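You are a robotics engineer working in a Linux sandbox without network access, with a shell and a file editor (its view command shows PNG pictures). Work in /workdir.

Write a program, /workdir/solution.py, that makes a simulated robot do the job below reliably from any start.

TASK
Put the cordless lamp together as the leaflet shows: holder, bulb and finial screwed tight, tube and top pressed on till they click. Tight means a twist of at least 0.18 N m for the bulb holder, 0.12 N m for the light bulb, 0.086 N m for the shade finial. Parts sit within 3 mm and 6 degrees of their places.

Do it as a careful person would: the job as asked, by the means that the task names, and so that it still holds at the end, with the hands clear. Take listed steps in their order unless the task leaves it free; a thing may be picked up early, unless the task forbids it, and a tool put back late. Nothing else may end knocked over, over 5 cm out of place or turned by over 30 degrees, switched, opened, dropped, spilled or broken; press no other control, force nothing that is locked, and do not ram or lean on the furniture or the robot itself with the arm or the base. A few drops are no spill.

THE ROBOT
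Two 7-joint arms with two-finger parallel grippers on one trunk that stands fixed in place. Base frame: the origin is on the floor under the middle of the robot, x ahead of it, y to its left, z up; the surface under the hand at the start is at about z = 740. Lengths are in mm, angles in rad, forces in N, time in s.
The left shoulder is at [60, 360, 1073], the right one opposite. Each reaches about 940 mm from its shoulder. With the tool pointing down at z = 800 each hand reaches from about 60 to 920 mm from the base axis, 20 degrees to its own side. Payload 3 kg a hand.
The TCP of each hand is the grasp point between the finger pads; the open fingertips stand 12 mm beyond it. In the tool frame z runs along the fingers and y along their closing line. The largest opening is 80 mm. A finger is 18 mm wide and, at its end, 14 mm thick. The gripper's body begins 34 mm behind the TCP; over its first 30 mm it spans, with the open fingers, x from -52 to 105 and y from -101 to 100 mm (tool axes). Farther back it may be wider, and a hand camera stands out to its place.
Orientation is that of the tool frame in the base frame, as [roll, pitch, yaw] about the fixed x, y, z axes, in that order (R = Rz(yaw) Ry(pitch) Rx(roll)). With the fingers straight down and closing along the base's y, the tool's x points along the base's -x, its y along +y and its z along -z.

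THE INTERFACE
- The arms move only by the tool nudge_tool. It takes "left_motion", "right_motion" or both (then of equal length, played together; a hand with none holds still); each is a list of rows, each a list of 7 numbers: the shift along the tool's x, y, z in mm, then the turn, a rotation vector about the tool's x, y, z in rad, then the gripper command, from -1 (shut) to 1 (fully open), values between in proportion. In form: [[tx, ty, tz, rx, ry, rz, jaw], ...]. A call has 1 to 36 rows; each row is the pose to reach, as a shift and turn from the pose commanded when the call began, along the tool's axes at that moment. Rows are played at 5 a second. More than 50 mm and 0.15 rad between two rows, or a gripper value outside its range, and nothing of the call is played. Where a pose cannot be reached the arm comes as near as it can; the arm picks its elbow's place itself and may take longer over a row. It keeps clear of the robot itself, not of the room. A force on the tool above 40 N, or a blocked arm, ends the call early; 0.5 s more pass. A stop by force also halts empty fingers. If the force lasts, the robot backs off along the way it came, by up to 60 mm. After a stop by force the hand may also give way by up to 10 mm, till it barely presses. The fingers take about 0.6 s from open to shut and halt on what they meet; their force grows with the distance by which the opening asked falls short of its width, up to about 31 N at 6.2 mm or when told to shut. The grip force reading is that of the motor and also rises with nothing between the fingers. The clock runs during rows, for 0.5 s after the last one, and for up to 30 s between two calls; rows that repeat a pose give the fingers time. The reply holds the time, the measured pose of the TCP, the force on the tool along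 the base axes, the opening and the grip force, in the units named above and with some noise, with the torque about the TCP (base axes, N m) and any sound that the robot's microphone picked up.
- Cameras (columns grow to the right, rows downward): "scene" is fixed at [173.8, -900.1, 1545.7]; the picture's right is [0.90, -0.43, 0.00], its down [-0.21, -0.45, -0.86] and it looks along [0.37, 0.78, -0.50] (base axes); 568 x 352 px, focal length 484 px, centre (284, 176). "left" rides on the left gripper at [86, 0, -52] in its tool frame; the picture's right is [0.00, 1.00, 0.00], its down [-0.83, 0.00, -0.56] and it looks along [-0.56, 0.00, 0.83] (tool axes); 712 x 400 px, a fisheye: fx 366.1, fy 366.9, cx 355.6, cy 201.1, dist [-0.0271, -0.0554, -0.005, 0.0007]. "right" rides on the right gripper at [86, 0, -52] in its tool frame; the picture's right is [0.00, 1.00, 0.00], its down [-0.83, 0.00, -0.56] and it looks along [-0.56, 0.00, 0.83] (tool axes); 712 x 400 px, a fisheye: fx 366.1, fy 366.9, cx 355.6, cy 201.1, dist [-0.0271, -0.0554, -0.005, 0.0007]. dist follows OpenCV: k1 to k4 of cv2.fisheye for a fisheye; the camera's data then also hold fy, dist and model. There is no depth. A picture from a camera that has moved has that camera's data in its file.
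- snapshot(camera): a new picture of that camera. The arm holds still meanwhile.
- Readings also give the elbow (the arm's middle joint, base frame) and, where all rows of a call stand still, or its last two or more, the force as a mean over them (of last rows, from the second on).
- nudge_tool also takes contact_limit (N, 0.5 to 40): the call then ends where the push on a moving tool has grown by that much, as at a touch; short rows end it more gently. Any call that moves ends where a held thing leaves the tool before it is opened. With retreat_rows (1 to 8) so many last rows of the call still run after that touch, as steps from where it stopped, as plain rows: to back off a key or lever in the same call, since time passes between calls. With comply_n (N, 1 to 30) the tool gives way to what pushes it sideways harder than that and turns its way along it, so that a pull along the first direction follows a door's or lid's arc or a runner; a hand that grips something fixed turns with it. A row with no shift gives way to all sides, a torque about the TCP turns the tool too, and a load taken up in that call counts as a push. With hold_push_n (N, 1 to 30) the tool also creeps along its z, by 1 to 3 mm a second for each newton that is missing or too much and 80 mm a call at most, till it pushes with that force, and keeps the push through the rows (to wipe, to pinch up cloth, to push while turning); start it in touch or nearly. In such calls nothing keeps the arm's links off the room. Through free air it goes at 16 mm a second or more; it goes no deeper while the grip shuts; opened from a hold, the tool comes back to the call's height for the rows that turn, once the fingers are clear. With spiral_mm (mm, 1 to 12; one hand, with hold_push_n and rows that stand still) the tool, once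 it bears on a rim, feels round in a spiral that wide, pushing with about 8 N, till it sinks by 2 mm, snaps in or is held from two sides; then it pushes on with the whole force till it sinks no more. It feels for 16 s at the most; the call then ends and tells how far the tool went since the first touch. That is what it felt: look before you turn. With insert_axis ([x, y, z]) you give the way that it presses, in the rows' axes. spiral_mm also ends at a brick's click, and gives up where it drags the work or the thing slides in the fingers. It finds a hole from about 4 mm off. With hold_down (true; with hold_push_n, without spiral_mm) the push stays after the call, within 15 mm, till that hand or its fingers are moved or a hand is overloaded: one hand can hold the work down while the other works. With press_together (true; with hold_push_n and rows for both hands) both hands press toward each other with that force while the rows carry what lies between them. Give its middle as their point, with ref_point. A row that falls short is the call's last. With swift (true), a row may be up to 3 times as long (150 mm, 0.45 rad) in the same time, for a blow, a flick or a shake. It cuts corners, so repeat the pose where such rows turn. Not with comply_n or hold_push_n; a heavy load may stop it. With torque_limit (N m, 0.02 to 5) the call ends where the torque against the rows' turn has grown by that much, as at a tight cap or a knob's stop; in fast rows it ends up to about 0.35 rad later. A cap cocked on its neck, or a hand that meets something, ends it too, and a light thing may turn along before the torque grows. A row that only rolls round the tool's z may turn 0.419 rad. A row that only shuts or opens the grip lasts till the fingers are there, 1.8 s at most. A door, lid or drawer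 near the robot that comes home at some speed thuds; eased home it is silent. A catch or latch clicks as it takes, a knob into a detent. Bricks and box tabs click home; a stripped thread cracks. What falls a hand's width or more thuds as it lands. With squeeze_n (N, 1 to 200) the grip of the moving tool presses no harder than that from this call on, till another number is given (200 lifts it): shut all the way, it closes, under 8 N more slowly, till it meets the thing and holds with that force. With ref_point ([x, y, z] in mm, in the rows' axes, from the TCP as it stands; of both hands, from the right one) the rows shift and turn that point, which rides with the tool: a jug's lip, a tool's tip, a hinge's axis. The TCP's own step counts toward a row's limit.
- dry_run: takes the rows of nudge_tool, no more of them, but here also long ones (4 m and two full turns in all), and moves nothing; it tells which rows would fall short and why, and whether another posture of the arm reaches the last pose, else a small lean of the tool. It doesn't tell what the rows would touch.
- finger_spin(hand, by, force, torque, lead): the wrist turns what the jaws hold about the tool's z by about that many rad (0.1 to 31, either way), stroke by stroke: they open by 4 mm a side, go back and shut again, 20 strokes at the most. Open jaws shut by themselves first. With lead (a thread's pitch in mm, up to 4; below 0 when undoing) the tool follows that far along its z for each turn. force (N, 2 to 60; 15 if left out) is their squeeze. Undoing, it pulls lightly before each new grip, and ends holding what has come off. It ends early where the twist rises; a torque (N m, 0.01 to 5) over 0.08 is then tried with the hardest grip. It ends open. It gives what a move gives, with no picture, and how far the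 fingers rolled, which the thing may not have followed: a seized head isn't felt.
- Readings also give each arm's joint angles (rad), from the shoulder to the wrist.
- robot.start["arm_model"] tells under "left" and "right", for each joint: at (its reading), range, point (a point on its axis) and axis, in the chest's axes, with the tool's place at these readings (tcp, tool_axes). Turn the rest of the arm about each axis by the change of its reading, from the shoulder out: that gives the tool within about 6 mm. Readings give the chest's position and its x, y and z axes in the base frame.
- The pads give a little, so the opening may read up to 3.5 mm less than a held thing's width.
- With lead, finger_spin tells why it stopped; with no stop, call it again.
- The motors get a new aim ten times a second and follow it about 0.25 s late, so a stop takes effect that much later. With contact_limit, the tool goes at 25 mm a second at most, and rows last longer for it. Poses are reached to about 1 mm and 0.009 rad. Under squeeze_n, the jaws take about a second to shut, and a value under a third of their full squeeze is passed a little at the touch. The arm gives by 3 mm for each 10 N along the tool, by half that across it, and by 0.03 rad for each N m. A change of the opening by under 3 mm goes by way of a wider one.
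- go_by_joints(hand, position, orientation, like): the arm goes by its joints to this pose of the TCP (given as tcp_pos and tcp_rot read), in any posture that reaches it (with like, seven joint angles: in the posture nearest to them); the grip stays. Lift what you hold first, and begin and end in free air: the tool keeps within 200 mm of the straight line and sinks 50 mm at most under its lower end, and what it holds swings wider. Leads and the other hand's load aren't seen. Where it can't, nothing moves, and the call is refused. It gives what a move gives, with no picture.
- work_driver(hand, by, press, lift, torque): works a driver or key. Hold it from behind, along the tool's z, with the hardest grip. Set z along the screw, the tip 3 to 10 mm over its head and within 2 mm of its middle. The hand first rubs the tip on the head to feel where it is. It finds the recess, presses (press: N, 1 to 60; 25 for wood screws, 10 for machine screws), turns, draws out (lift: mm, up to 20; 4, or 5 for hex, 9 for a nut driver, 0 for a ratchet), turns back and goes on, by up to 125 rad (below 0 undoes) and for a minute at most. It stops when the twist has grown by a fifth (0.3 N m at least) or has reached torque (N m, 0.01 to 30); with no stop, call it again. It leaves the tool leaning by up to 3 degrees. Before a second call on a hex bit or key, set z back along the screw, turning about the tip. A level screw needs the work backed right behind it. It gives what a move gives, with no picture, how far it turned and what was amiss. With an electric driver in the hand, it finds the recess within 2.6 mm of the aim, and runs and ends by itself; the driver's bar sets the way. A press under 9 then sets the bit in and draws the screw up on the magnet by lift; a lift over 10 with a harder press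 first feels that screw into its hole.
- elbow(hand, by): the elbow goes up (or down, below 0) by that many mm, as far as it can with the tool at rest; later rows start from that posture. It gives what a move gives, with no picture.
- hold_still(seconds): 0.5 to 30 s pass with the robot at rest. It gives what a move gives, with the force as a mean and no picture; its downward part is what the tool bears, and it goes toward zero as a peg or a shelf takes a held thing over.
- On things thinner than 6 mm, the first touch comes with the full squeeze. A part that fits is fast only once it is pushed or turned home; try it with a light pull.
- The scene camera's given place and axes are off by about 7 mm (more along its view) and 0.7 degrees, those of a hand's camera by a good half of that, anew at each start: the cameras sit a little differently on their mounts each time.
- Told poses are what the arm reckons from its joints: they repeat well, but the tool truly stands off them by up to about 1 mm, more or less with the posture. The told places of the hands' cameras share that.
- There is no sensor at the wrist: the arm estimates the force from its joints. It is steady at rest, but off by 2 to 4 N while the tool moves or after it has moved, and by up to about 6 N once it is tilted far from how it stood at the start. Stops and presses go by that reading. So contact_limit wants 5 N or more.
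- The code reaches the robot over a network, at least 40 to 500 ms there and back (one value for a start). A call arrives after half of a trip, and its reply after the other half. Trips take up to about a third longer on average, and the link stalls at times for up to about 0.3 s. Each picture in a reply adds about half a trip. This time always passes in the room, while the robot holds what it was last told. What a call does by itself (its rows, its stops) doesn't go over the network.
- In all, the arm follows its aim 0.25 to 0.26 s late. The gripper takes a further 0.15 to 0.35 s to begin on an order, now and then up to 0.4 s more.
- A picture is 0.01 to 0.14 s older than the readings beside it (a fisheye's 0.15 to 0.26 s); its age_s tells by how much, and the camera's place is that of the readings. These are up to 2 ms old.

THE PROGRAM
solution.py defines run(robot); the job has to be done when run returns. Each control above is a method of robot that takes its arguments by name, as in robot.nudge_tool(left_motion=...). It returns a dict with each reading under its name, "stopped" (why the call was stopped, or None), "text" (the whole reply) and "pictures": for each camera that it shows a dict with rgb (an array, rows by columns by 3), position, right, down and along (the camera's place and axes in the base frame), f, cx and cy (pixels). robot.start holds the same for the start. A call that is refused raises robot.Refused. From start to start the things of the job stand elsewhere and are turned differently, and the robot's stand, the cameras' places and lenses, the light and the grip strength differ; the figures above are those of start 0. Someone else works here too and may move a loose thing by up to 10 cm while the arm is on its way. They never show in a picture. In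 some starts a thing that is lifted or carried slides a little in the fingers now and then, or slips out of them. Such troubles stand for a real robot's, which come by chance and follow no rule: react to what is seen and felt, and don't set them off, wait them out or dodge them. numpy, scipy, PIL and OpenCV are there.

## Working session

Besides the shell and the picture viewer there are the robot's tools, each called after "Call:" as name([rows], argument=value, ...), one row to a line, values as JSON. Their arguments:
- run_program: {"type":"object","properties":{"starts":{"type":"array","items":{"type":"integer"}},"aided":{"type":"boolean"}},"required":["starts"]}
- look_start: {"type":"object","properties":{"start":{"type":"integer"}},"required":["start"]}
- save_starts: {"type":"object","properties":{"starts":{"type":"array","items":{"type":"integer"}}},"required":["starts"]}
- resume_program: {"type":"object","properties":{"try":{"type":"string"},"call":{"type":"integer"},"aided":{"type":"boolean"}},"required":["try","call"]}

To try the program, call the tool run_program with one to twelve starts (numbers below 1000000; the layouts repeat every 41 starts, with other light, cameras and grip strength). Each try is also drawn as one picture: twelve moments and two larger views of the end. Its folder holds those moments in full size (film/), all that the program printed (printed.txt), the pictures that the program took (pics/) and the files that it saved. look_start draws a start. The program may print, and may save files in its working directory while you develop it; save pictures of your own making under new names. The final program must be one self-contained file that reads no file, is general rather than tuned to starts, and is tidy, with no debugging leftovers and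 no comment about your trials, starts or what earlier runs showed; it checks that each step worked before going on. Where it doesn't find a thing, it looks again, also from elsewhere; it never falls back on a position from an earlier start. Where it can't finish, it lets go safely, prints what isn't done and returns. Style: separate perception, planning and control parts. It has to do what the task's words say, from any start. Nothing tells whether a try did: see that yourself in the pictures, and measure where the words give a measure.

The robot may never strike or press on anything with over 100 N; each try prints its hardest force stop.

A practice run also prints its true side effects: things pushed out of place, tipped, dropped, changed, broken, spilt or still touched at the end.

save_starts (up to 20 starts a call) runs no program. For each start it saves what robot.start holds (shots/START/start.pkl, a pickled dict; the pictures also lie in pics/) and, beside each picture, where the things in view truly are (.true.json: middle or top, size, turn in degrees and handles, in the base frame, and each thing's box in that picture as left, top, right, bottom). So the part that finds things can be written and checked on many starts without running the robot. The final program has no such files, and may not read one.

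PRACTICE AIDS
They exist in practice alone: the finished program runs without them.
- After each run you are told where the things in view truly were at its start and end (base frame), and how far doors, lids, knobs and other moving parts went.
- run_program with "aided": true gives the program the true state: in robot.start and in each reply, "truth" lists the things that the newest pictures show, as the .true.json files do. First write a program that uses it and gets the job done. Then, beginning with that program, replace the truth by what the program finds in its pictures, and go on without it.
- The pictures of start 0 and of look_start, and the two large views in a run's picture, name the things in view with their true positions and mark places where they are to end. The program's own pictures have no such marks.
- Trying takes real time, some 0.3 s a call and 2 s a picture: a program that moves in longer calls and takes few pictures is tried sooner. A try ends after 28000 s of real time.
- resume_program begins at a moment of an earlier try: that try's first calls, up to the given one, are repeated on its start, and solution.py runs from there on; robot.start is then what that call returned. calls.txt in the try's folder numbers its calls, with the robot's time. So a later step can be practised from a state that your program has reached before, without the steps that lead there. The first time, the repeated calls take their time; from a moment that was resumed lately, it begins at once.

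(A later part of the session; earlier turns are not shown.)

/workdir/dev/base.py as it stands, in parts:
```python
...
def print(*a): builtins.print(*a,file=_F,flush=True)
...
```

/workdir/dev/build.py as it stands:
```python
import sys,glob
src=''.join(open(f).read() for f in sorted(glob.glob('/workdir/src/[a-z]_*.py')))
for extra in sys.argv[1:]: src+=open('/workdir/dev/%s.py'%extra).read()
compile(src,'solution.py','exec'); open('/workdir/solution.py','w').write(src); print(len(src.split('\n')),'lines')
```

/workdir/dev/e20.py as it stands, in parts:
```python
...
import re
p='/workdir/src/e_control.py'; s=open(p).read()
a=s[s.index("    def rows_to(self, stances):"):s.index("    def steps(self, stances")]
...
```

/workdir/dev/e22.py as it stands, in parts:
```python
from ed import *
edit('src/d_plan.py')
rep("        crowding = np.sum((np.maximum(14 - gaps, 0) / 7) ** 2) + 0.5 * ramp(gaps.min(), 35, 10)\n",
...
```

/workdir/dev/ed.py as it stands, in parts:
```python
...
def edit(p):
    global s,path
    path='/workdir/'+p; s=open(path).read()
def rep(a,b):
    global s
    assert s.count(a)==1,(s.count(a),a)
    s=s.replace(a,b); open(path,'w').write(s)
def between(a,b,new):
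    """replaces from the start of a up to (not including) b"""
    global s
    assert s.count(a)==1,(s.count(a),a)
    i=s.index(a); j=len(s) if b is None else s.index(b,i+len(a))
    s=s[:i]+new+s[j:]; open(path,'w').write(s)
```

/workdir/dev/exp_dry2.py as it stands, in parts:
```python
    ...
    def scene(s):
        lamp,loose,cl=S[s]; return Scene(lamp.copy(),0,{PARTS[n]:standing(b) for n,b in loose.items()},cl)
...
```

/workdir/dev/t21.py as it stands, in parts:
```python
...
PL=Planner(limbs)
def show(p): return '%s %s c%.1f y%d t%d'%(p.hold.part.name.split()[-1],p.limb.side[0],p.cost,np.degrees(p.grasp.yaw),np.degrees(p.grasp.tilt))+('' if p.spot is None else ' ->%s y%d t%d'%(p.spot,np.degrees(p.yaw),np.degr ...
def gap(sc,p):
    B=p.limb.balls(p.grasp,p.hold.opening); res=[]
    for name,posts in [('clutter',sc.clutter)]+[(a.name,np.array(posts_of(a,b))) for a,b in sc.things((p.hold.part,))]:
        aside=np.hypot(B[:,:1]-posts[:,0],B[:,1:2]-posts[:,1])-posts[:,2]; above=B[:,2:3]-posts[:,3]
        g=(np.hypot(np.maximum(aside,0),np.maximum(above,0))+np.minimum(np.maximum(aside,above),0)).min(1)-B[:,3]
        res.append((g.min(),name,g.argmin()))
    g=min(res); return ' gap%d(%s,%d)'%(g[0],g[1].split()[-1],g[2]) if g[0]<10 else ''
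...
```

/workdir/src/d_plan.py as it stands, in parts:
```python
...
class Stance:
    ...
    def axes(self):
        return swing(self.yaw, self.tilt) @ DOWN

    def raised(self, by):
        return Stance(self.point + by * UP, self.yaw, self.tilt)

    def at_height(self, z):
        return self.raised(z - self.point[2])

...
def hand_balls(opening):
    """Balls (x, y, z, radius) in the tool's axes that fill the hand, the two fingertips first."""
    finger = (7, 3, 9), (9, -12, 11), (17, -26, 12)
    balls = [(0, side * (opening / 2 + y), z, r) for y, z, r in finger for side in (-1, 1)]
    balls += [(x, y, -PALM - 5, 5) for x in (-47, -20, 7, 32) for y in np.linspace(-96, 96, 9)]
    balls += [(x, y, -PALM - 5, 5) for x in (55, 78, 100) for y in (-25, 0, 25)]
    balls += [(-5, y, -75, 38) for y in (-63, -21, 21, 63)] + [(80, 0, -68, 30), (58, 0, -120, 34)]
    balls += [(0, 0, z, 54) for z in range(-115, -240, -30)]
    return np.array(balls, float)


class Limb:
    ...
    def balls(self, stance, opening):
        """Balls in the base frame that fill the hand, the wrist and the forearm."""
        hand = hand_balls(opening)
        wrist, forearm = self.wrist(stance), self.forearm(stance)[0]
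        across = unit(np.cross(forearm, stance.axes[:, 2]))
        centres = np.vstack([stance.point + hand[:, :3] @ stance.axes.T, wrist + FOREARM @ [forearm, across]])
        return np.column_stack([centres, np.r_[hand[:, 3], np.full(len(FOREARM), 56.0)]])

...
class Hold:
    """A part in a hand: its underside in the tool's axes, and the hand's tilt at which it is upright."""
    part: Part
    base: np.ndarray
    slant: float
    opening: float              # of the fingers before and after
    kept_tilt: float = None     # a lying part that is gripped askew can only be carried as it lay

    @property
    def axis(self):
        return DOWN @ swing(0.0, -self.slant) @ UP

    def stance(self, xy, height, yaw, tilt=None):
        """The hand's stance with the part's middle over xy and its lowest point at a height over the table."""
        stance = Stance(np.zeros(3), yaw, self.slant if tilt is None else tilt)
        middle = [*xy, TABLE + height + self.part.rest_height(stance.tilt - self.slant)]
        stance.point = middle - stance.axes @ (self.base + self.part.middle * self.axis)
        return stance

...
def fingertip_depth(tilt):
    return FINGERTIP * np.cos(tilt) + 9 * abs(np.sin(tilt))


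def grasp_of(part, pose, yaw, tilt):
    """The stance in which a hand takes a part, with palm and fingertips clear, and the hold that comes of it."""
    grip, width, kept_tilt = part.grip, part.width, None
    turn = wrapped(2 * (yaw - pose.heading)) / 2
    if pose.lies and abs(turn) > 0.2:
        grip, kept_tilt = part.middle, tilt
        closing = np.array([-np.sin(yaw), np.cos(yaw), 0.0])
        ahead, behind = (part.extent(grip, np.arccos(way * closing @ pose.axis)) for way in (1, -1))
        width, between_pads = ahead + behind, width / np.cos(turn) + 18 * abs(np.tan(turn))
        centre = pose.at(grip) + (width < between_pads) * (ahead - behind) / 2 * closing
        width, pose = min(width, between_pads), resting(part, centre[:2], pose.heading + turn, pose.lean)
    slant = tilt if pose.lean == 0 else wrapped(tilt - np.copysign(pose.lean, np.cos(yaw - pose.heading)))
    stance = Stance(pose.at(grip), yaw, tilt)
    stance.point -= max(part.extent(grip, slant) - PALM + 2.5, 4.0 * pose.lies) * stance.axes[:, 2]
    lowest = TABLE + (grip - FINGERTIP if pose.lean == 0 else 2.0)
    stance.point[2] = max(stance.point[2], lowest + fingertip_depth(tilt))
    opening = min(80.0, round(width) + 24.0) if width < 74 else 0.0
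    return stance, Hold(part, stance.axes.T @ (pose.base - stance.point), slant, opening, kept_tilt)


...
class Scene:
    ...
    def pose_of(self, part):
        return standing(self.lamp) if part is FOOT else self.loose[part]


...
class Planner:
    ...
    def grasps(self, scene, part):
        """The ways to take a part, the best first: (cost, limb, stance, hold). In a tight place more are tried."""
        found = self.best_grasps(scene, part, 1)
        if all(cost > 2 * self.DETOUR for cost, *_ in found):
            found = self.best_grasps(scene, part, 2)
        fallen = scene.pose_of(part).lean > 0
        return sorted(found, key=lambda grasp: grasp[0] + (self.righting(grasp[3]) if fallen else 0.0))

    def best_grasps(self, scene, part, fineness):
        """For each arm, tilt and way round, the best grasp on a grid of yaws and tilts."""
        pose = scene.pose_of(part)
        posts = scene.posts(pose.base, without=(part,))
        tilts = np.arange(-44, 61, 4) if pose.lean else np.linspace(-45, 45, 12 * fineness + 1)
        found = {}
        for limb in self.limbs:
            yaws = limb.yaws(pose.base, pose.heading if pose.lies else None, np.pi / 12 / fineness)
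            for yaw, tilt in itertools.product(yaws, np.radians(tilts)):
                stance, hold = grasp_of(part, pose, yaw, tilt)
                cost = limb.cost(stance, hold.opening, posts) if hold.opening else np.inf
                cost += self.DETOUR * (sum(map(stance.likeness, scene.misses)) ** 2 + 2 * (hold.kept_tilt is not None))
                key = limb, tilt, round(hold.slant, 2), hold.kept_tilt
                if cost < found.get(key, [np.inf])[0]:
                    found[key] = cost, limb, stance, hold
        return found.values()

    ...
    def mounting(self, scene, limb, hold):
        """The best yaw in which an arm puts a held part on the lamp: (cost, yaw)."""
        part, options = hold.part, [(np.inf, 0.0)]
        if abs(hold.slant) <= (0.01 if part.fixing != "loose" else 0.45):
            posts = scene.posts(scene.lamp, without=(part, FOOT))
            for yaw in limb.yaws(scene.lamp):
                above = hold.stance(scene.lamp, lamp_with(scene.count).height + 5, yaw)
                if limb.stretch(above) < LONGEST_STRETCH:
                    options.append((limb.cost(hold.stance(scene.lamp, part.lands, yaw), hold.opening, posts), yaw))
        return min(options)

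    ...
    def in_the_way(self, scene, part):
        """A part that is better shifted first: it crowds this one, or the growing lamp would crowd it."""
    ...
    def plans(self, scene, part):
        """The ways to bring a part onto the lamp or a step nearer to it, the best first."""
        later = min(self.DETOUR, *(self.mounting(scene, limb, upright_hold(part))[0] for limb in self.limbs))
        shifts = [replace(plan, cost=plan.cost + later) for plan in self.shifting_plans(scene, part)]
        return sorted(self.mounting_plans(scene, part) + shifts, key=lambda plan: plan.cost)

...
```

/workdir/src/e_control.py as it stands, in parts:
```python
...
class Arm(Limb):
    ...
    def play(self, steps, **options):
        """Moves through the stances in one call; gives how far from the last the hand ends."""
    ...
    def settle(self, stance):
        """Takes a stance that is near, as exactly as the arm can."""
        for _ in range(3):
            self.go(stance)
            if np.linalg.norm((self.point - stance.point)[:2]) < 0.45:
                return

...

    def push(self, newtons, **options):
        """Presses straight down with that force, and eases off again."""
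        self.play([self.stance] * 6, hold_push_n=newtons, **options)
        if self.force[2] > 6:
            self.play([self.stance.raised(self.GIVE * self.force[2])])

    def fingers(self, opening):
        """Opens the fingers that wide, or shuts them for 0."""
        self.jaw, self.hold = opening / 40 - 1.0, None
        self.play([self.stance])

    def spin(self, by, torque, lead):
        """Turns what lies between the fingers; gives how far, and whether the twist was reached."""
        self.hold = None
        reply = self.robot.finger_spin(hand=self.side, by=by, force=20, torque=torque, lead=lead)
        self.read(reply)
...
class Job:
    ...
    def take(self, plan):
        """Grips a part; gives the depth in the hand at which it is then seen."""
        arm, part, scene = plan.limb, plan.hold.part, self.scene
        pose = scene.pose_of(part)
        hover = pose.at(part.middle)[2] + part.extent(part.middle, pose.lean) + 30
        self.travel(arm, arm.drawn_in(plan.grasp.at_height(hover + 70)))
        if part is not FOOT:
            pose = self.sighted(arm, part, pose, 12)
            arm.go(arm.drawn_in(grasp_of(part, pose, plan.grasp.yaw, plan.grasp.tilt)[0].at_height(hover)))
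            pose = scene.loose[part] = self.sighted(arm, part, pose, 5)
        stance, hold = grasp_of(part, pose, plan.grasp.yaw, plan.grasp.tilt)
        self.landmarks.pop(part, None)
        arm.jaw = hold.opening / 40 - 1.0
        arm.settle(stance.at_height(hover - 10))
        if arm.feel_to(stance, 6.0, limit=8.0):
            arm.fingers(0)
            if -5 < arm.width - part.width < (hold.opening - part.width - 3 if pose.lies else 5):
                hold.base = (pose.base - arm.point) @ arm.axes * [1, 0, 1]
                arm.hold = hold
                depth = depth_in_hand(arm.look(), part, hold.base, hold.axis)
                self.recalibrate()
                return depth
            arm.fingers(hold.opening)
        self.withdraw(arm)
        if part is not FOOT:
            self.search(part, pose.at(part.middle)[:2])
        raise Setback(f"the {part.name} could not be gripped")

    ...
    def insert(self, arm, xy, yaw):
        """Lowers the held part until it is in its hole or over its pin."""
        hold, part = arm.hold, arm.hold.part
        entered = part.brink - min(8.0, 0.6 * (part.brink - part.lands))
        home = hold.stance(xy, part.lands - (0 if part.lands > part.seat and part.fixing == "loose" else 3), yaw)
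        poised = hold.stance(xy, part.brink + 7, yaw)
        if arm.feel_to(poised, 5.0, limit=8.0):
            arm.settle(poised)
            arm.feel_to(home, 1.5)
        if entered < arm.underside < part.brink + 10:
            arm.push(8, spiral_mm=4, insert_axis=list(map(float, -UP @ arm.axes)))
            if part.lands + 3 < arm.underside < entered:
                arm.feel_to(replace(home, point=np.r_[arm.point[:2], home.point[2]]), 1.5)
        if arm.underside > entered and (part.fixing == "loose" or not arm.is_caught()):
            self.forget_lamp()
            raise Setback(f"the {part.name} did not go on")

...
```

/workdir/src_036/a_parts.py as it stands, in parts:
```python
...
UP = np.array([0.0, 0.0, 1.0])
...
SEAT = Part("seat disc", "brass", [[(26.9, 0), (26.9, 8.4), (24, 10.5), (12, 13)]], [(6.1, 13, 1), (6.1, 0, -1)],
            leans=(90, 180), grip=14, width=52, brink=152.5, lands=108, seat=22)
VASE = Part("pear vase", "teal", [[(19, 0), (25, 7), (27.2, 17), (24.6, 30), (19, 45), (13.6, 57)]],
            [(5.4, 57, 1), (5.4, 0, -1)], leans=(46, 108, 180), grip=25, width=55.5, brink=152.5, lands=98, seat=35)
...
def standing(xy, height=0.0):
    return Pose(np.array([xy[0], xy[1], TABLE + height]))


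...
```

```bash
cd /workdir/dev; cat ed.py; cat > e23.py <<'E'
from ed import *
edit('src/d_plan.py')
rep('''    """Balls (x, y, z, radius) in the tool's axes that fill the hand, the two fingertips first."""''',
    '''    """Balls (x, y, z, radius) in the tool's axes that fill the left hand, the two fingertips first."""''')
rep('''    balls += [(0, 0, z, 54) for z in range(-115, -240, -30)]
''','''    balls += [(0, 0, z, 54) for z in range(-115, -240, -30)] + [(0, 65, z, 32) for z in (-120, -145)]
''')
rep('''        hand = hand_balls(opening)
''','''        hand = hand_balls(opening) * [1, self.winding, 1, 1]
''')
rep('''    kept_tilt: float = None     # a lying part that is gripped askew can only be carried as it lay
''','''    kept_tilt: float = None     # a lying part that is gripped askew can only be carried as it lay
    short: float = 0.0          # how far the fingers stop short of a full grip, in a very tight place
''')
rep('''def grasp_of(part, pose, yaw, tilt):''','''def grasp_of(part, pose, yaw, tilt, short=0.0):''')
rep('''    stance.point[2] = max(stance.point[2], lowest + fingertip_depth(tilt))
''','''    stance.point[2] = max(stance.point[2], lowest + fingertip_depth(tilt))
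    stance.point -= short * stance.axes[:, 2]
''')
rep('''slant, opening, kept_tilt)''','''slant, opening, kept_tilt, short)''')
rep('''        fallen = scene.pose_of(part).lean > 0
        return sorted(found,''','''        fallen = scene.pose_of(part).lean > 0
        if all(cost > 6 * self.DETOUR for cost, *_ in found) and not (fallen or part.flat):
            found += self.best_grasps(scene, part, 2, short=6.0)
        return sorted(found,''')
rep('''    def best_grasps(self, scene, part, fineness):''','''    def best_grasps(self, scene, part, fineness, short=0.0):''')
rep('''                stance, hold = grasp_of(part, pose, yaw, tilt)
                cost = limb.cost(stance, hold.opening, posts) if hold.opening else np.inf
''','''                stance, hold = grasp_of(part, pose, yaw, tilt, short)
                cost = limb.cost(stance, hold.opening, posts) + 2 * short if hold.opening else np.inf
''')
rep('''        return found.values()''','''        return list(found.values())''')
rep('''        if abs(hold.slant) <= (0.01 if part.fixing != "loose" else 0.45):''','''        if abs(hold.slant) <= (0.01 if part.fixing != "loose" else 0.45) and not hold.short:''')
edit('src/e_control.py')
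rep('''        stance, hold = grasp_of(part, pose, plan.grasp.yaw, plan.grasp.tilt)
''','''        stance, hold = grasp_of(part, pose, plan.grasp.yaw, plan.grasp.tilt, plan.hold.short)
''')
between('''    def push(self, newtons, **options):''','''    def fingers(self, opening):''','''    def push(self, newtons, **options):
        """Presses straight down with that force and eases off again; tells whether something was felt to go in."""
        self.play([self.stance] * 6, hold_push_n=newtons, **options)
        went_in = bool(self.stopped)
        if self.force[2] > 6:
            self.play([self.stance.raised(self.GIVE * self.force[2])])
        return went_in

    def feel_for_hole(self):
        """Presses the held part down in a spiral; comes back to the middle of it if nothing better is found."""
        middle = self.stance
        if not self.push(8, spiral_mm=4, insert_axis=list(map(float, -UP @ self.axes))):
            self.settle(middle.at_height(self.point[2]))

''')
rep('''            arm.push(8, spiral_mm=4, insert_axis=list(map(float, -UP @ arm.axes)))
''','''            arm.feel_for_hole()
''')
E
python3 e23.py; cd ..; sed -n '/def push/,/def fingers/p' src/e_control.py; awk 'length>120' src/*.py
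```

```text
s=path=None
def edit(p):
    global s,path
    path='/workdir/'+p; s=open(path).read()
def rep(a,b):
    global s
    assert s.count(a)==1,(s.count(a),a)
    s=s.replace(a,b); open(path,'w').write(s)
def between(a,b,new):
    """replaces from the start of a up to (not including) b"""
    global s
    assert s.count(a)==1,(s.count(a),a)
    i=s.index(a); j=len(s) if b is None else s.index(b,i+len(a))
    s=s[:i]+new+s[j:]; open(path,'w').write(s)
    def push(self, newtons, **options):
        """Presses straight down with that force and eases off again; tells whether something was felt to go in."""
        self.play([self.stance] * 6, hold_push_n=newtons, **options)
        went_in = bool(self.stopped)
        if self.force[2] > 6:
            self.play([self.stance.raised(self.GIVE * self.force[2])])
        return went_in

    def feel_for_hole(self):
        """Presses the held part down in a spiral; comes back to the middle of it if nothing better is found."""
        middle = self.stance
        if not self.push(8, spiral_mm=4, insert_axis=list(map(float, -UP @ self.axes))):
            self.settle(middle.at_height(self.point[2]))

    def fingers(self, opening):
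```

```bash
cd /workdir/dev; python3 - <<'E'
from ed import *
edit('src/e_control.py')
rep('went_in = bool(self.stopped)','went_in = "it sank" in (self.stopped or "")')
E
cat > t55.py <<'E'
from t54 import *
sc=scene(11); sc.loose[VASE]=standing((932,434)); del sc.loose[SEAT]; sc.count=1
t=time.time(); o=PL.in_the_way(sc,VASE); print(o and o.name,time.time()-t)
for p in PL.plans(sc,VASE)[:3]: print(show(p),gap(sc,p),p.hold.short)
print(time.time()-t)
E
python3 t55.py; (python3 sim.py 0 21 > s1.txt &  python3 sim.py 21 41 > s2.txt; wait); cat s1.txt s2.txt | awk '$5>11 || $6>11' | cut -c1-330
```

```text
None 4.0700225830078125
vase l c23.4 y-17 t-33 ->[460. 260.] y75 t-33  gap6(clutter,7) 6.0
vase l c24.3 y-17 t-33 ->[460. 260.] y-164 t-33  gap6(clutter,7) 6.0
vase l c24.3 y-17 t-33 ->[460. 260.] y75 t-29  gap6(clutter,7) 6.0
4.908764362335205
0 [778. 150.] worst 5 shifts 3 19s [vase] tube l c3.0 y-5 t0 ->[480. 160.] y-25 t0 | top r c4.5 y115 t0 ->[ 500. -160.] y24 t0 | shade r c5.1 y11 t-14 ->[ 480. -200.] y80 t-14
1 [779. -51.] worst 3 shifts 1 12s FOOT [-15. -37.] [] foot r c3.5 y23 t0 ->[763.54 -88.17] y21 t0 1s | holder l c3.0 y-8 t0 ->[560. 100.] y-27 t0
2 [730. 100.] worst 13 shifts 2 51s top r c13.1 y10 t-26 ->[ 500. -140.] y-63 t-26 gap4(lamp,51) | finial l c4.4 y-1 t-7 ->[480.  20.] y-68 t-7
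3 [679.   1.] worst 3 shifts 0 15s 
4 [679. -50.] worst 5 shifts 1 19s top r c5.4 y-42 t14 ->[ 480. -300.] y8 t14
5 [729.  99.] worst 4 shifts 2 32s [top] shade r c3.0 y15 t0 ->[ 480. -220.] y18 t0 | top r c4.2 y-35 t0 ->[480.  80.] y76 t0
6 [679.  49.] worst 4 shifts 1 16s finial r c4.2 y81 t-7 ->[ 720. -200.] y13 t-7
7 [679.  -0.] worst 7 shifts 1 33s [dish] finial r c7.5 y12 t11 ->[ 520. -360.] y29 t11 gap6(lamp,33)
8 [679. 150.] worst 2 shifts 0 17s 
9 [729. -51.] worst 8 shifts 1 20s [dish] tube r c7.5 y54 t-22 ->[500.  60.] y-16 t-22
10 [678.  50.] worst 7 shifts 1 83s [shade] finial r c6.8 y27 t-3 ->[ 500. -200.] y19 t-3 gap6(clutter,14)
11 [729. 148.] worst 14 shifts 1 18s [disc] finial l c13.7 y-155 t29 ->[460.  20.] y-70 t29 gap5(lamp,64)
12 [729. 100.] worst 8 shifts 4 30s [bulb] tube l c3.3 y-21 t0 ->[740. 360.] y0 t0 | bulb l c4.5 y-11 t-7 ->[580. 320.] y25 t-7 | shade r c7.9 y7 t-29 ->[ 480. -180.] y-66 t-29 | finial r c5.6 y100 t-14 ->[ 520. -140.] y115 t-14
13 [677. -51.] worst 1 shifts 0 15s 
14 [678. 149.] worst 1 shifts 0 12s 
15 [679.  51.] worst 1 shifts 0 14s 
16 [679.   0.] worst 7 shifts 1 15s holder l c7.1 y-78 t-22 ->[700. 360.] y-59 t-22
17 [729.  98.] worst 3 shifts 1 18s [vase] tube l c3.1 y6 t0 ->[480. 360.] y0 t0
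18 [678.  51.] worst 3 shifts 1 23s [holder] tube l c3.0 y-35 t0 ->[600. 300.] y-6 t0
19 [728. -48.] worst 9 shifts 1 15s [disc] finial l c8.7 y-24 t-26 ->[440.   0.] y46 t-26 gap8(clutter,14)
20 [678.  50.] worst 5 shifts 1 20s [vase] bulb l c4.6 y-22 t-7 ->[580. 300.] y-36 t-7
21 [678. 100.] worst 4 shifts 2 106s [shade] shade r c3.0 y16 t0 ->[ 480. -200.] y20 t0 | [shade] finial r c4.3 y8 t-7 ->[440.   0.] y-46 t-7
22 [730.  49.] worst 2 shifts 0 13s 
23 [778.  -1.] worst 7 shifts 1 12s FOOT [-37. -15.] [] foot r c3.8 y26 t-7 ->[741.44 -16.33] y26 t-7 1s | holder l c7.2 y3 t-22 ->[500.  60.] y-124 t-22
24 [678. -51.] worst 4 shifts 1 21s [vase] finial r c4.3 y5 t0 ->[420. -80.] y37 t0
25 [679.  -1.] worst 5 shifts 2 23s top r c4.6 y35 t7 ->[ 520. -280.] y-20 t7 gap9(clutter,35) | finial r c4.4 y7 t-7 ->[ 600. -280.] y8 t-7
26 [679.  99.] worst 2 shifts 0 17s 
27 [679. -50.] worst 3 shifts 0 16s 
28 [679. 150.] worst 8 shifts 3 61s [vase] ring l c7.6 y0 t7 ->[500. 360.] y0 t7 gap6(lamp,55) | [tube] finial r c4.1 y49 t7 ->[ 500. -120.] y28 t7 | top r c5.3 y-15 t-7 ->[440.   0.] y-16 t-7
29 [679.   0.] worst 2 shifts 0 16s 
30 [678. 149.] worst 3 shifts 0 17s 
31 [728.   1.] worst 7 shifts 1 34s FOOT [ 0. 40.] [] foot l c3.0 y-28 t0 ->[728.49  40.77] y-25 t0 17s | [vase] finial r c7.4 y15 t-22 ->[ 460. -180.] y114 t-22
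32 [729.  -0.] worst 9 shifts 1 14s holder l c9.0 y-17 t-29 ->[480.  60.] y-125 t-29
33 [679.  50.] worst 3 shifts 0 20s 
34 [728. 151.] worst 5 shifts 2 18s tube r c5.3 y26 t-14 ->[460. -60.] y-23 t-14 | finial r c3.5 y115 t0 ->[ 540. -120.] y26 t0
35 [779.  49.] worst 7 shifts 4 18s FOOT [-23.  10.] [] foot l c3.5 y-23 t0 ->[756.22  58.69] y-23 t0 1s | [vase] finial r c7.4 y-36 t-7 ->[520. -60.] y3 t-7 gap7(tube,11) | bulb r c3.1 y4 t0 ->[ 480. -180.] y23 t0 | tube r c3.9 y17 t-7 ->[500.  80.] y74 t-7 | top r c3.5 y-19 t0 ->[ 460. -200.] y21 t0
36 [728. -51.] worst 11 shifts 2 16s bead l c11.3 y-178 t33 ->[460.  40.] y-8 t33 | tube l c4.4 y9 t-7 ->[540. 120.] y-26 t-7
37 [679. 100.] worst 5 shifts 0 11s 
38 [780.  51.] worst 3 shifts 1 10s FOOT [-37. -15.] [] foot l c3.5 y-23 t0 ->[743.2   36.13] y-25 t0 1s | finial r c3.3 y9 t0 ->[ 500. -160.] y24 t0
39 [679. 150.] worst 8 shifts 5 73s [vase] holder l c8.0 y-1 t7 ->[540. 360.] y0 t7 gap5(lamp,55) | [bead] shade r c3.0 y18 t0 ->[ 420. -160.] y29 t0 | bulb r c5.6 y11 t-14 ->[440.  60.] y107 t-14 | tube r c3.1 y10 t0 ->[440.  60.] y77 t0 | top r c4.4 y-42 t7 ->[440.  60.] y17 t7
40 [727. -50.] worst 4 shifts 1 14s holder l c4.4 y-13 t-7 ->[500.  60.] y-64 t-7
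```

```bash
cd /workdir; python3 dev/build.py hooks
```

```text
1951 lines
```

Call:
run_program(starts=[175,113,183,43,36,26], aided=true)

```text
start 175: the program ran to its end; ended at 1036 s after 382 calls; force stops 0; side effects: none; picture: runs/042_start175/film.png
truly, at the start (base frame, mm): seat disc middle [582.0, -66.0, 747.0], turned -103.0 degrees; pear vase middle [843.0, 455.0, 769.0], turned 8.0 degrees; spacer ring middle [580.0, 182.0, 745.0], turned -69.0 degrees; round bead middle [539.0, 383.0, 757.0], turned 124.0 degrees; gallery dish middle [649.0, 538.0, 747.0], turned -95.0 degrees; lamp shade middle [751.0, -141.0, 794.0], turned -92.0 degrees; bulb holder middle [617.0, 383.0, 756.0], turned -81.0 degrees; light bulb middle [734.0, 318.0, 770.0], turned 15.0 degrees; opal tube middle [486.0, -120.0, 785.0], turned -107.0 degrees; studded top middle [590.0, 90.0, 762.0], turned 53.0 degrees; shade finial middle [851.0, 58.0, 754.0], turned 158.0 degrees; espresso cup middle [710.0, -350.0, 768.0], turned -90.0 degrees
truly, at the end (base frame, mm): seat disc middle [728.0, 150.0, 768.0], turned 39.0 degrees; pear vase middle [727.0, 150.0, 804.0], turned -1.0 degrees; spacer ring middle [727.0, 150.0, 838.0], turned -37.0 degrees; round bead middle [726.0, 150.0, 861.0], turned 104.0 degrees; lamp shade middle [727.0, 151.0, 946.0], turned -58.0 degrees; opal tube middle [727.0, 150.0, 927.0], turned -76.0 degrees; studded top middle [727.0, 150.0, 987.0], turned 107.0 degrees; shade finial middle [727.0, 150.0, 1014.0], turned -107.0 degrees; espresso spoon middle [607.0, -437.0, 755.0], turned -90.0 degrees; espresso spoon middle [643.0, -437.0, 755.0], turned -90.0 degrees
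The lamp is together.

start 113: the program ran to its end; ended at 1011 s after 419 calls; force stops 0; side effects: none; picture: runs/042_start113/film.png
truly, at the start (base frame, mm): seat disc middle [495.0, 210.0, 747.0], turned -104.0 degrees; pear vase middle [673.0, 218.0, 769.0], turned -100.0 degrees; spacer ring middle [570.0, 346.0, 745.0], turned 14.0 degrees; round bead middle [547.0, 48.0, 757.0], turned -30.0 degrees; gallery dish middle [766.0, 166.0, 747.0], turned 124.0 degrees; lamp shade middle [750.0, -214.0, 794.0], turned -11.0 degrees; bulb holder middle [738.0, 364.0, 756.0], turned -78.0 degrees; light bulb middle [617.0, 122.0, 770.0], turned 126.0 degrees; opal tube middle [549.0, -381.0, 785.0], turned 71.0 degrees; studded top middle [535.0, -60.0, 762.0], turned -93.0 degrees; shade finial middle [836.0, -37.0, 754.0], turned -131.0 degrees; espresso cup middle [710.0, -500.0, 768.0], turned -90.0 degrees; lamp foot middle [728.0, 0.0, 816.0], turned -90.0 degrees
truly, at the end (base frame, mm): seat disc middle [729.0, 39.0, 768.0], turned -110.0 degrees; pear vase middle [730.0, 39.0, 804.0], turned -143.0 degrees; spacer ring middle [729.0, 39.0, 838.0], turned -10.0 degrees; round bead middle [729.0, 40.0, 861.0], turned -98.0 degrees; gallery dish middle [730.0, 40.0, 885.0], turned 67.0 degrees; lamp shade middle [730.0, 41.0, 946.0], turned 7.0 degrees; opal tube middle [730.0, 39.0, 927.0], turned 104.0 degrees; studded top middle [730.0, 39.0, 987.0], turned -80.0 degrees; shade finial middle [730.0, 39.0, 1014.0], turned -20.0 degrees; espresso spoon middle [607.0, -587.0, 755.0], turned -90.0 degrees; espresso spoon middle [643.0, -587.0, 755.0], turned -90.0 degrees
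The lamp is together.

start 183: the program ran to its end; ended at 970 s after 394 calls; force stops 0; side effects: none; picture: runs/042_start183/film.png
truly, at the start (base frame, mm): seat disc middle [559.0, 69.0, 747.0], turned -83.0 degrees; pear vase middle [688.0, 193.0, 769.0], turned 92.0 degrees; spacer ring middle [644.0, 69.0, 745.0], turned 20.0 degrees; round bead middle [804.0, 269.0, 757.0], turned -47.0 degrees; gallery dish middle [535.0, 240.0, 747.0], turned -97.0 degrees; lamp shade middle [688.0, -379.0, 794.0], turned -87.0 degrees; bulb holder middle [565.0, 164.0, 756.0], turned -177.0 degrees; light bulb middle [692.0, -169.0, 770.0], turned 75.0 degrees; opal tube middle [531.0, -135.0, 785.0], turned -24.0 degrees; studded top middle [511.0, -265.0, 762.0], turned 53.0 degrees; shade finial middle [836.0, 11.0, 754.0], turned -108.0 degrees; lamp foot middle [728.0, -50.0, 816.0], turned -90.0 degrees
truly, at the end (base frame, mm): seat disc middle [730.0, -50.0, 768.0], turned -119.0 degrees; pear vase middle [729.0, -50.0, 804.0], turned 92.0 degrees; spacer ring middle [729.0, -50.0, 838.0], turned -40.0 degrees; round bead middle [729.0, -49.0, 861.0], turned -71.0 degrees; gallery dish middle [729.0, -49.0, 885.0], turned -68.0 degrees; lamp shade middle [729.0, -49.0, 946.0], turned -61.0 degrees; bulb holder middle [729.0, -50.0, 898.0], turned 158.0 degrees; light bulb middle [729.0, -50.0, 932.0], turned -125.0 degrees; opal tube middle [729.0, -49.0, 927.0], turned -25.0 degrees; studded top middle [729.0, -49.0, 987.0], turned 81.0 degrees; shade finial middle [729.0, -49.0, 1014.0], turned -69.0 degrees; espresso spoon middle [607.0, -637.0, 755.0], turned -90.0 degrees; espresso spoon middle [643.0, -637.0, 755.0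], turned -90.0 degrees
The lamp is together.

start 43: the program ran to its end; ended at 988 s after 384 calls; force stops 0; side effects: none; picture: runs/042_start43/film.png
truly, at the start (base frame, mm): seat disc middle [627.0, 353.0, 747.0], turned -85.0 degrees; pear vase middle [789.0, 347.0, 769.0], turned 48.0 degrees; spacer ring middle [675.0, 435.0, 745.0], turned -113.0 degrees; round bead middle [722.0, 516.0, 757.0], turned -32.0 degrees; gallery dish middle [643.0, 220.0, 747.0], turned -146.0 degrees; lamp shade middle [723.0, -234.0, 794.0], turned -98.0 degrees; bulb holder middle [514.0, 411.0, 756.0], turned -6.0 degrees; light bulb middle [615.0, -67.0, 770.0], turned 111.0 degrees; opal tube middle [736.0, -19.0, 785.0], turned 99.0 degrees; studded top middle [835.0, 14.0, 762.0], turned -97.0 degrees; shade finial middle [582.0, 42.0, 754.0], turned 59.0 degrees; espresso spoon middle [607.0, -487.0, 755.0], turned -90.0 degrees; espresso spoon middle [643.0, -487.0, 755.0], turned -90.0 degrees; espresso cup middle [710.0, -506.0, 768.0], turned -90.0 degrees; espresso cup middle [710.0, -400.0, 768.0], turned -90.0 degrees
truly, at the end (base frame, mm): seat disc middle [728.0, 100.0, 768.0], turned -131.0 degrees; pear vase middle [729.0, 100.0, 804.0], turned 26.0 degrees; spacer ring middle [729.0, 100.0, 838.0], turned 172.0 degrees; round bead middle [729.0, 99.0, 861.0], turned -68.0 degrees; lamp shade middle [730.0, 101.0, 946.0], turned -78.0 degrees; opal tube middle [729.0, 100.0, 927.0], turned 121.0 degrees; studded top middle [729.0, 100.0, 987.0], turned -144.0 degrees; shade finial middle [729.0, 100.0, 1014.0], turned -56.0 degrees; espresso spoon middle [607.0, -487.0, 755.0], turned -90.0 degrees; espresso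 spoon middle [643.0, -487.0, 755.0], turned -90.0 degrees
The lamp is together.

start 36: the program ran to its end; ended at 1150 s after 422 calls; force stops 0; side effects: none; picture: runs/042_start36/film.png
truly, at the start (base frame, mm): seat disc middle [649.0, 118.0, 747.0], turned 16.0 degrees; pear vase middle [809.0, 163.0, 769.0], turned 27.0 degrees; spacer ring middle [649.0, 265.0, 745.0], turned -75.0 degrees; round bead middle [931.0, 272.0, 757.0], turned 69.0 degrees; gallery dish middle [501.0, 250.0, 747.0], turned -160.0 degrees; lamp shade middle [752.0, -344.0, 794.0], turned 180.0 degrees; bulb holder middle [578.0, 87.0, 756.0], turned -121.0 degrees; light bulb middle [747.0, -192.0, 770.0], turned 47.0 degrees; opal tube middle [819.0, 76.0, 785.0], turned 94.0 degrees; studded top middle [588.0, -30.0, 762.0], turned -15.0 degrees; shade finial middle [532.0, -252.0, 754.0], turned 47.0 degrees; lamp foot middle [728.0, -50.0, 816.0], turned -90.0 degrees
truly, at the end (base frame, mm): seat disc middle [729.0, -50.0, 768.0], turned 1.0 degrees; pear vase middle [728.0, -50.0, 804.0], turned 53.0 degrees; spacer ring middle [729.0, -50.0, 838.0], turned -100.0 degrees; round bead middle [729.0, -50.0, 861.0], turned -144.0 degrees; lamp shade middle [729.0, -51.0, 946.0], turned -159.0 degrees; opal tube middle [729.0, -50.0, 927.0], turned 36.0 degrees; studded top middle [729.0, -50.0, 987.0], turned -9.0 degrees; shade finial middle [729.0, -50.0, 1014.0], turned 42.0 degrees; espresso spoon middle [607.0, -637.0, 755.0], turned -90.0 degrees; espresso spoon middle [643.0, -637.0, 755.0], turned -90.0 degrees
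The lamp is together.

start 26: the program ran to its end; ended at 924 s after 382 calls; force stops 0; side effects: none; picture: runs/042_start26/film.png
truly, at the start (base frame, mm): seat disc middle [526.0, -115.0, 747.0], turned 129.0 degrees; pear vase middle [791.0, 247.0, 769.0], turned 101.0 degrees; spacer ring middle [406.0, 305.0, 745.0], turned 87.0 degrees; round bead middle [622.0, 237.0, 757.0], turned -135.0 degrees; gallery dish middle [732.0, 537.0, 747.0], turned -98.0 degrees; lamp shade middle [718.0, -236.0, 794.0], turned 87.0 degrees; bulb holder middle [763.0, 327.0, 756.0], turned 175.0 degrees; light bulb middle [532.0, 74.0, 770.0], turned 83.0 degrees; opal tube middle [792.0, 64.0, 785.0], turned -136.0 degrees; studded top middle [679.0, -12.0, 762.0], turned -12.0 degrees; shade finial middle [447.0, -180.0, 754.0], turned 27.0 degrees; lamp foot middle [678.0, 100.0, 816.0], turned -90.0 degrees; espresso cup middle [660.0, -400.0, 768.0], turned -90.0 degrees
truly, at the end (base frame, mm): seat disc middle [678.0, 100.0, 768.0], turned -178.0 degrees; pear vase middle [677.0, 100.0, 804.0], turned 86.0 degrees; spacer ring middle [677.0, 100.0, 838.0], turned 73.0 degrees; round bead middle [678.0, 99.0, 861.0], turned -116.0 degrees; gallery dish middle [678.0, 99.0, 885.0], turned -136.0 degrees; lamp shade middle [678.0, 99.0, 946.0], turned 108.0 degrees; opal tube middle [678.0, 99.0, 927.0], turned 178.0 degrees; studded top middle [678.0, 99.0, 987.0], turned 67.0 degrees; shade finial middle [678.0, 99.0, 1014.0], turned 37.0 degrees; espresso spoon middle [557.0, -487.0, 755.0], turned -90.0 degrees; espresso spoon middle [593.0, -487.0, 755.0], turned -90.0 degrees; espresso cup middle [660.0, -506.0, 768.0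], turned -90.0 degrees; espresso cup middle [660.0, -400.0, 768.0], turned -90.0 degrees
The lamp is together.
```

```bash
cd /workdir; python3 dev/brief.py 042 | cut -c1-420; cp -r src src_042
```

```text
== 042_start26
    disc(l c0.4) vase(l c0.4) ring(l c0.7 t7) bead(l c0.1) dish(l c0.0) holder(l c0.0) bulb(l c0.1) tube(l c2.2) [spiral#236] top(r c1.3)
   !! #276 ! install Setback the studded top has slid in the fingers
    top(l c0.0) shade(r c0.5 t-7) finial(l c0.0) | end 924.0 s elbow y 404 j3 0.68 swings 20
== 042_start36
    disc(r c0.4) vase(l c1.7 t-7) ring(l c0.5) bead(l c11.3 t34 shift) bead(r c0.0) dish(l c0.7) holder(r c0.0) bulb(r c2.9) tube(l c4.4 t-7 shift) tube(r c0.2) top(r c0.1)
   !! #338 ! install Setback the studded top has slid in the fingers
    top(r c0.0) shade(r c0.0) finial(r c0.1) | end 1149.8 s elbow y 372 j3 0.34 swings 20
== 042_start43
    disc(l c0.0) vase(l c0.0) ring(l c0.2) bead(l c0.0) dish(l c0.0) holder(l c0.1) bulb(l c2.8) tube(l c1.1) top(r c13.6 t-26 shift) top(l c0.0) shade(r c1.5 t-15) finial(r c9.3 t30 shift) finial(l c0.0) | end 988.4 s elbow y 391 j3 0.71 swings 17
== 042_start113
    foot(l c3.0 shift) disc(l c0.2) finial(r c7.6 t-22 shift) vase(l c0.2) ring(l c0.0) bead(l c0.4) dish(l c0.3) holder(l c0.0) [spiral#227] bulb(l c0.0) tube(r c0.6) top(l c0.0) shade(r c0.6 t-7) finial(l c0.0) | end 1011.1 s elbow y 372 j3 0.59 swings 25
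== 042_start175
    finial(l c13.3 t30 shift) disc(l c1.3) vase(l c0.7 t-7) ring(l c0.3) bead(l c0.3) dish(l c0.0) [search#162]
   !! #168 ! install Setback the gallery dish was not where it had been
    dish(l c0.3) holder(l c0.0) bulb(l c0.0) tube(l c0.0) top(l c2.4) shade(r c2.6 t-22) finial(l c0.0) | end 1035.7 s elbow y 418 j3 0.59 swings 18
== 042_start183
    finial(l c8.8 t-26 shift) disc(r c0.2) vase(l c0.5 t-7) ring(r c0.3) bead(l c0.5 t-7) dish(l c0.9) holder(l c0.6) bulb(r c0.4) [spiral#263] tube(r c0.0) top(r c0.2) [spiral#324] shade(r c0.0) finial(r c0.0) | end 970.1 s elbow y 377 j3 1.19 swings 19
```

```bash
cd /workdir; cat src/b_percep.py
```

```text
# ======================================================================================
# Perception
# ======================================================================================

def told_place(data):
    return np.array(data["position"], float), np.array([data["right"], data["down"], data["along"]], float)


class Lens:
    """What is learnt about one hand's camera: its error on the mount, and the table's tint."""

    def __init__(self, data, tcp, tool_axes):
        position, axes = told_place(data)
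        self.tcp, self.tool_axes = axes @ (tcp - position), axes @ tool_axes
        self.mount = np.zeros(6)        # shift and turn; like the tool's place, in the camera's axes
        self.tint = None
        self.sightings = []             # bearings of things that stand still
        self.centred = []               # points seen midway between the fingers


class Picture:
    """A fisheye picture with its colour and edge measures."""

    def __init__(self, data, lens, opening):
        self.lens, self.data = lens, data
        self.told = position, axes = told_place(data)
        self.tcp, self.tool_axes = position + lens.tcp @ axes, axes.T @ lens.tool_axes
        self.colour = self._colour_against_table(data["rgb"])
        self.edges = self._edge_tensor()
        self.usable = self._usable(opening)

    def _colour_against_table(self, rgb):
        """Log brightness, redness and blueness, each nought on the table."""
        red, green, blue = cv2.split(np.log(cv2.GaussianBlur(rgb.astype(np.float32), (0, 0), 0.8) + 8))
        colour = np.dstack([green, red - green, blue - green])
        rows, columns = green.shape
        usual = np.median(colour[rows // 12:rows * 2 // 3:3, columns // 5:-columns // 5:3], axis=(0, 1))
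        if self.lens.tint is None:
            self.lens.tint = usual[1:]
        return colour - np.array([usual[0], *self.lens.tint], np.float32)

    def _edge_tensor(self):
        weighted = self.colour * np.array([1.0, 3.0, 1.2], np.float32)
        dx, dy = (cv2.Sobel(weighted, -1, *order, scale=0.125) for order in ((1, 0), (0, 1)))
        return np.dstack([(dx * dx - dy * dy).sum(axis=2), (2 * dx * dy).sum(axis=2)])

    def _usable(self, opening):
        """1 where neither the lens's rim nor a finger is seen."""
        mask = np.zeros(self.colour.shape[:2], np.uint8)
        cv2.circle(mask, (round(self.data["cx"]), round(self.data["cy"])), round(0.93 * self.data["f"]), 1, -1)
        mask[:2], mask[-2:] = 0, 0
        for side in (-1, 1):
            corners = [(x, side * (opening / 2 + y), z) for x in (-10, 10)
                       for y, z in ((2, 12), (16, 12), (4, -34), (42, -34))]
            outline = cv2.convexHull(self.pixels(self.tcp + np.array(corners) @ self.tool_axes.T).astype(np.int32))
            cv2.fillPoly(mask, [outline], 0)
            cv2.polylines(mask, [outline], True, 0, 5)
        return mask

    @property
    def eye(self):
        return mounted(self.told, self.lens.mount)[0]

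    def in_camera(self, points):
        eye, axes = mounted(self.told, self.lens.mount)
        return (points - eye) @ axes.T

    def pixels(self, points):
        x, y, z = np.moveaxis(self.in_camera(points), -1, 0)
        off_axis = np.hypot(x, y) + 1e-9
        angle = np.minimum(np.arctan2(off_axis, z), 1.3)
        scale = angle * np.polyval([*self.data["dist"][::-1], 1.0], angle * angle) / off_axis
        return np.stack([self.data["f"] * scale * x + self.data["cx"],
                         self.data["fy"] * scale * y + self.data["cy"]], axis=-1)

    def likeness(self, name, colour=None):
        """How far each pixel looks like a material, from 0 to 1."""
        bright, red, blue = np.moveaxis(self.colour if colour is None else colour, -1, 0)
        if name == "brass":
            return np.maximum(ramp(blue, -0.4, -0.65) * ramp(red, -0.1, 0.0), 0.7 * ramp(bright, 0.3, 0.45))
        if name == "teal":
            return ramp(red, -0.2, -0.4)
        if name == "blue":
            return ramp(blue, 0.22, 0.4) * ramp(red, 0.1, 0.0)
        if name == "black":
            return ramp(bright, -0.6, -0.95) * ramp(abs(blue), 0.4, 0.25) * ramp(red, -0.2, -0.1)
        if name == "white":
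            return np.maximum(ramp(red, 0.02, 0.05), ramp(bright, 0.2, 0.3)) * ramp(blue, -0.3, -0.2)
        if name == "bright":
            return ramp(bright, 0.0, 0.8) * ramp(blue, -0.3, -0.2)
        if name == "dark":
            return ramp(bright, 0.1, -0.7) * ramp(abs(blue), 0.5, 0.35) * ramp(red, -0.2, -0.1)
        if name == "paper":
            return ramp(bright + blue, -0.35, -0.1) * ramp(red, 0.03, 0.07)
        if name == "beige":
            return ramp(red, 0.02, 0.06) * ramp(blue, -0.06, -0.15) * ramp(blue, -0.7, -0.5)
        return ramp(red, 0.055, 0.035) * ramp(red, -0.2, -0.12) * ramp(abs(blue), 0.28, 0.2) * ramp(bright, -0.9, -0.7)


def mounted(told, mount):
    """A camera's place and axes, from the told ones and the error of its mount."""
    position, axes = told
    return position + mount[:3] @ axes, cv2.Rodrigues(mount[3:])[0] @ axes


def sample(image, pixels):
    """The image's values at an array of pixels that has two dimensions."""
    return cv2.remap(image, pixels.astype(np.float32), None, cv2.INTER_LINEAR)


# ---- outlines ------------------------------------------------------------------------

CIRCLE = np.array([(np.cos(a), np.sin(a), 0.0) for a in np.linspace(0, 2 * np.pi, 64, endpoint=False)])


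def surface_points(profile):
    """Points on the circles of a profile, in the part's own axes."""
    return (profile[:, 0, None, None] * CIRCLE + profile[:, 1, None, None] * UP).reshape(-1, 3)


def contour(part, pose, eye, spacing):
    """The lines of a part as seen from the eye, a point every `spacing` rad of view.

    Gives the points and their tangents, and for each whether it lies on the outer outline.
    """
    axes = frame_about(pose.axis)
    view = frame_about(unit(pose.at(part.height / 2) - eye))
    eye_height = (eye - pose.base) @ pose.axis

    def flat(points):
        seen = (points - eye) @ view.T
        return (seen[:, :2] / np.maximum(seen[:, 2:], 1.0)).astype(np.float32)

    def loop_round(local):
        points = pose.base + local @ axes
        corners = points[cv2.convexHull(flat(points), returnPoints=False)[:, 0]]
        corners = np.vstack([corners, corners[:1]])
        run = np.r_[0, np.cumsum(np.linalg.norm(np.diff(unit(corners - eye), axis=0), axis=1))]
        stations = np.linspace(0, run[-1], max(8, int(run[-1] / spacing)), endpoint=False)
        ahead, behind = (np.column_stack([np.interp(stations + step, run, c, period=run[-1]) for c in corners.T])
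                         for step in (spacing / 4, -spacing / 4))
        return (ahead + behind) / 2, unit(ahead - behind), flat(corners)

    def within(points, border):
        sides, to_points = np.diff(border, axis=0), flat(points)[:, None] - border[:-1]
        return (sides[:, 0] * to_points[..., 1] - sides[:, 1] * to_points[..., 0] >= 0).all(axis=1)

    loops = [loop_round(surface_points(solid)) for solid in part.solids]
    lines = []
    for i, (points, tangents, _) in enumerate(loops):
        shown, outer = np.ones(len(points), bool), np.ones(len(points), bool)
        for j, (_, _, border) in enumerate(loops):
            if j != i:
                overlaps = within(points, border)
                outer &= ~overlaps
                if (j > i) == (eye_height > part.solids[max(i, j)][0, 1]):
                    shown &= ~overlaps
        lines.append((points[shown], tangents[shown], outer[shown]))
    for radius, height, face in part.rims:
        if face * (eye_height - height) > 0.35 * np.linalg.norm(eye - pose.base):
            points, tangents, _ = loop_round(surface_points(np.array([[radius, height]], float)))
            lines.append((points, tangents, np.zeros(len(points), bool)))
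    return (np.concatenate(column) for column in zip(*lines))


class Trace:
    """A part's contour laid over a picture, with the picture's edges across it."""
    STEP = 0.5

    def __init__(self, picture, part, pose):
        self.picture, self.part, self.pose = picture, part, pose
        size = (part.radius + part.height / 2) / np.linalg.norm(pose.at(part.height / 2) - picture.eye)
        points, tangents, outer = contour(part, pose, picture.eye, np.clip(size / 12, 0.006, 0.014))
        pixels = picture.pixels(points)
        tangents = unit(picture.pixels(points + 0.2 * tangents) - pixels)
        seen = sample(picture.usable, pixels[None])[0] > 0
        self.share = seen.mean()
        self.points, self.pixels, self.outer = points[seen], pixels[seen], outer[seen]
        self.normals = tangents[seen, ::-1] * [1, -1]

    def shift_by(self, pose):
        """How far each point moves across the contour when the part takes another pose."""
        swing = turned(np.cross(self.pose.axis, pose.axis))
        moved = pose.base + (self.points - self.pose.base) @ swing.T
        return ((self.picture.pixels(moved) - self.pixels) * self.normals).sum(axis=1)

    def edges_within(self, reach):
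        """Offsets across the contour, and for each point and offset the strength of an edge that peaks there."""
        steps = int(reach / self.STEP) + 2
        offsets = np.arange(-steps, steps + 1) * self.STEP
        across = self.pixels[:, None] + offsets[:, None] * self.normals[:, None]
        along = self.normals[:, None, ::-1] * [1, -1]
        tensor = sum(sample(self.picture.edges, across + k * along) for k in (-1, 0, 1)) / 3
        nx, ny = self.normals.T[..., None]
        energy = tensor[..., 0] * (nx * nx - ny * ny) + tensor[..., 1] * 2 * nx * ny
        strength = ndimage.gaussian_filter1d(np.sqrt(np.maximum(energy, 0)), 1.0, axis=1)
        peaks = strength >= ndimage.maximum_filter1d(strength, 5, axis=1)
        peaks[:, [0, -1]] = False
        alike = self.picture.likeness(self.part.colour, sample(self.picture.colour, across))
        leaves_part = ramp(ndimage.convolve1d(alike, [-1, 0, 0, 0, 0, 0, 0, 0, 1], axis=1, mode="nearest"), 0.0, 0.5)
        fitting = np.where(self.outer[:, None], 0.55 + 0.45 * leaves_part, 0.7)
        return offsets, peaks * fitting * strength ** 2 / (strength ** 2 + 0.03 ** 2)

    def nearest_edges(self, reach=2.5):
        offsets, strength = self.edges_within(reach)
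        best = (strength * np.exp(-0.5 * (offsets / (0.6 * reach)) ** 2)).argmax(axis=1)
        return offsets[best], strength[np.arange(len(best)), best]

    def support(self):
        """How well the picture bears out the contour, from 0 to 1."""
        offset, strength = self.nearest_edges()
        return float(np.mean(strength * np.exp(-0.5 * (offset / 1.2) ** 2)))

    def shows_hole(self):
        """How much the brightness changes across the lines inside the outline, from 0 to 1."""
        pixels, normals = self.pixels[~self.outer], self.normals[~self.outer]
        if len(pixels) < 6:
            return 0.0
        inside, outside = sample(self.picture.colour, np.array([pixels - 1.5 * normals, pixels + 1.5 * normals]))
        return float(min(1.0, abs(np.mean(outside[:, 0] - inside[:, 0]))))

    def stands_out(self):
        """How far the part's colour lies just inside the outline, and not just outside it."""
        pixels, normals = self.pixels[self.outer], self.normals[self.outer]
        if not len(pixels):
            return 0.0
        depth = max(3.0, 0.15 * np.linalg.norm(pixels - pixels.mean(axis=0), axis=1).min())
        colours = sample(self.picture.colour, np.array([pixels - depth * normals, pixels + depth * normals]))
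        inside, outside = self.picture.likeness(self.part.colour, colours)
        return float(inside.mean() * (1 - 0.7 * outside.mean()))


def fit(pictures, part, pose_of, spans):
    """Lays a part's contour on the pictures' edges.

    pose_of turns a few numbers into a pose; each is searched within its span about nought.
    Gives the best numbers and the traces there, or None if too little of the part is in view.
    """
    spans = np.array(spans, float)
    values = np.zeros(len(spans))
    for attempt in range(5):
        traces = [Trace(picture, part, pose_of(values)) for picture in pictures]
        traces = [trace for trace in traces if trace.share > 0.2]
        if not traces:
            return None
        if attempt == 4:
            return values, traces
        nudged = [pose_of(values + step) for step in np.diag(spans) / 100]
        slopes = np.vstack([np.column_stack([100 * trace.shift_by(pose) for pose in nudged]) for trace in traces])
        if attempt < 2:
            values = values + spans * _best_on_grid(traces, slopes, 0.3 ** attempt)
        else:
            offset, strength = np.hstack([trace.nearest_edges() for trace in traces])
            weight = strength / (1 + (offset / 1.2) ** 2)
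            normal = slopes.T @ (weight[:, None] * slopes) + 4 * np.eye(len(spans))
            values = values + spans * np.linalg.solve(normal, slopes.T @ (weight * offset) - 4 * values / spans)


def _best_on_grid(traces, slopes, share):
    """The step, as a share of the spans, that brings most contour points onto edges."""
    swings = share * np.percentile(abs(slopes), 90, axis=0)
    counts = np.clip(np.ceil(swings), 1, 30 if len(swings) < 3 else 9).astype(int)
    grid = np.array(list(itertools.product(*(np.linspace(-share, share, 2 * n + 1) for n in counts))))
    found = [trace.edges_within(swings.sum() + 3) for trace in traces]
    offsets, strength = found[0][0], np.vstack([edges for _, edges in found])
    blur = max(1.0, 0.7 * (swings / counts).max()) / Trace.STEP
    taper = np.arange(-int(2 * blur), int(2 * blur) + 1)
    nearness = ndimage.grey_dilation(strength, structure=np.exp(-0.5 * (taper / blur) ** 2)[None] - 1)
    index = np.clip(np.rint((grid @ slopes.T - offsets[0]) / Trace.STEP).astype(int), 0, len(offsets) - 1)
    score = nearness[np.arange(len(slopes)), index].mean(axis=1)
    return grid[np.argmax(score - 0.02 * (grid ** 2).sum(axis=1) / share ** 2)]
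```

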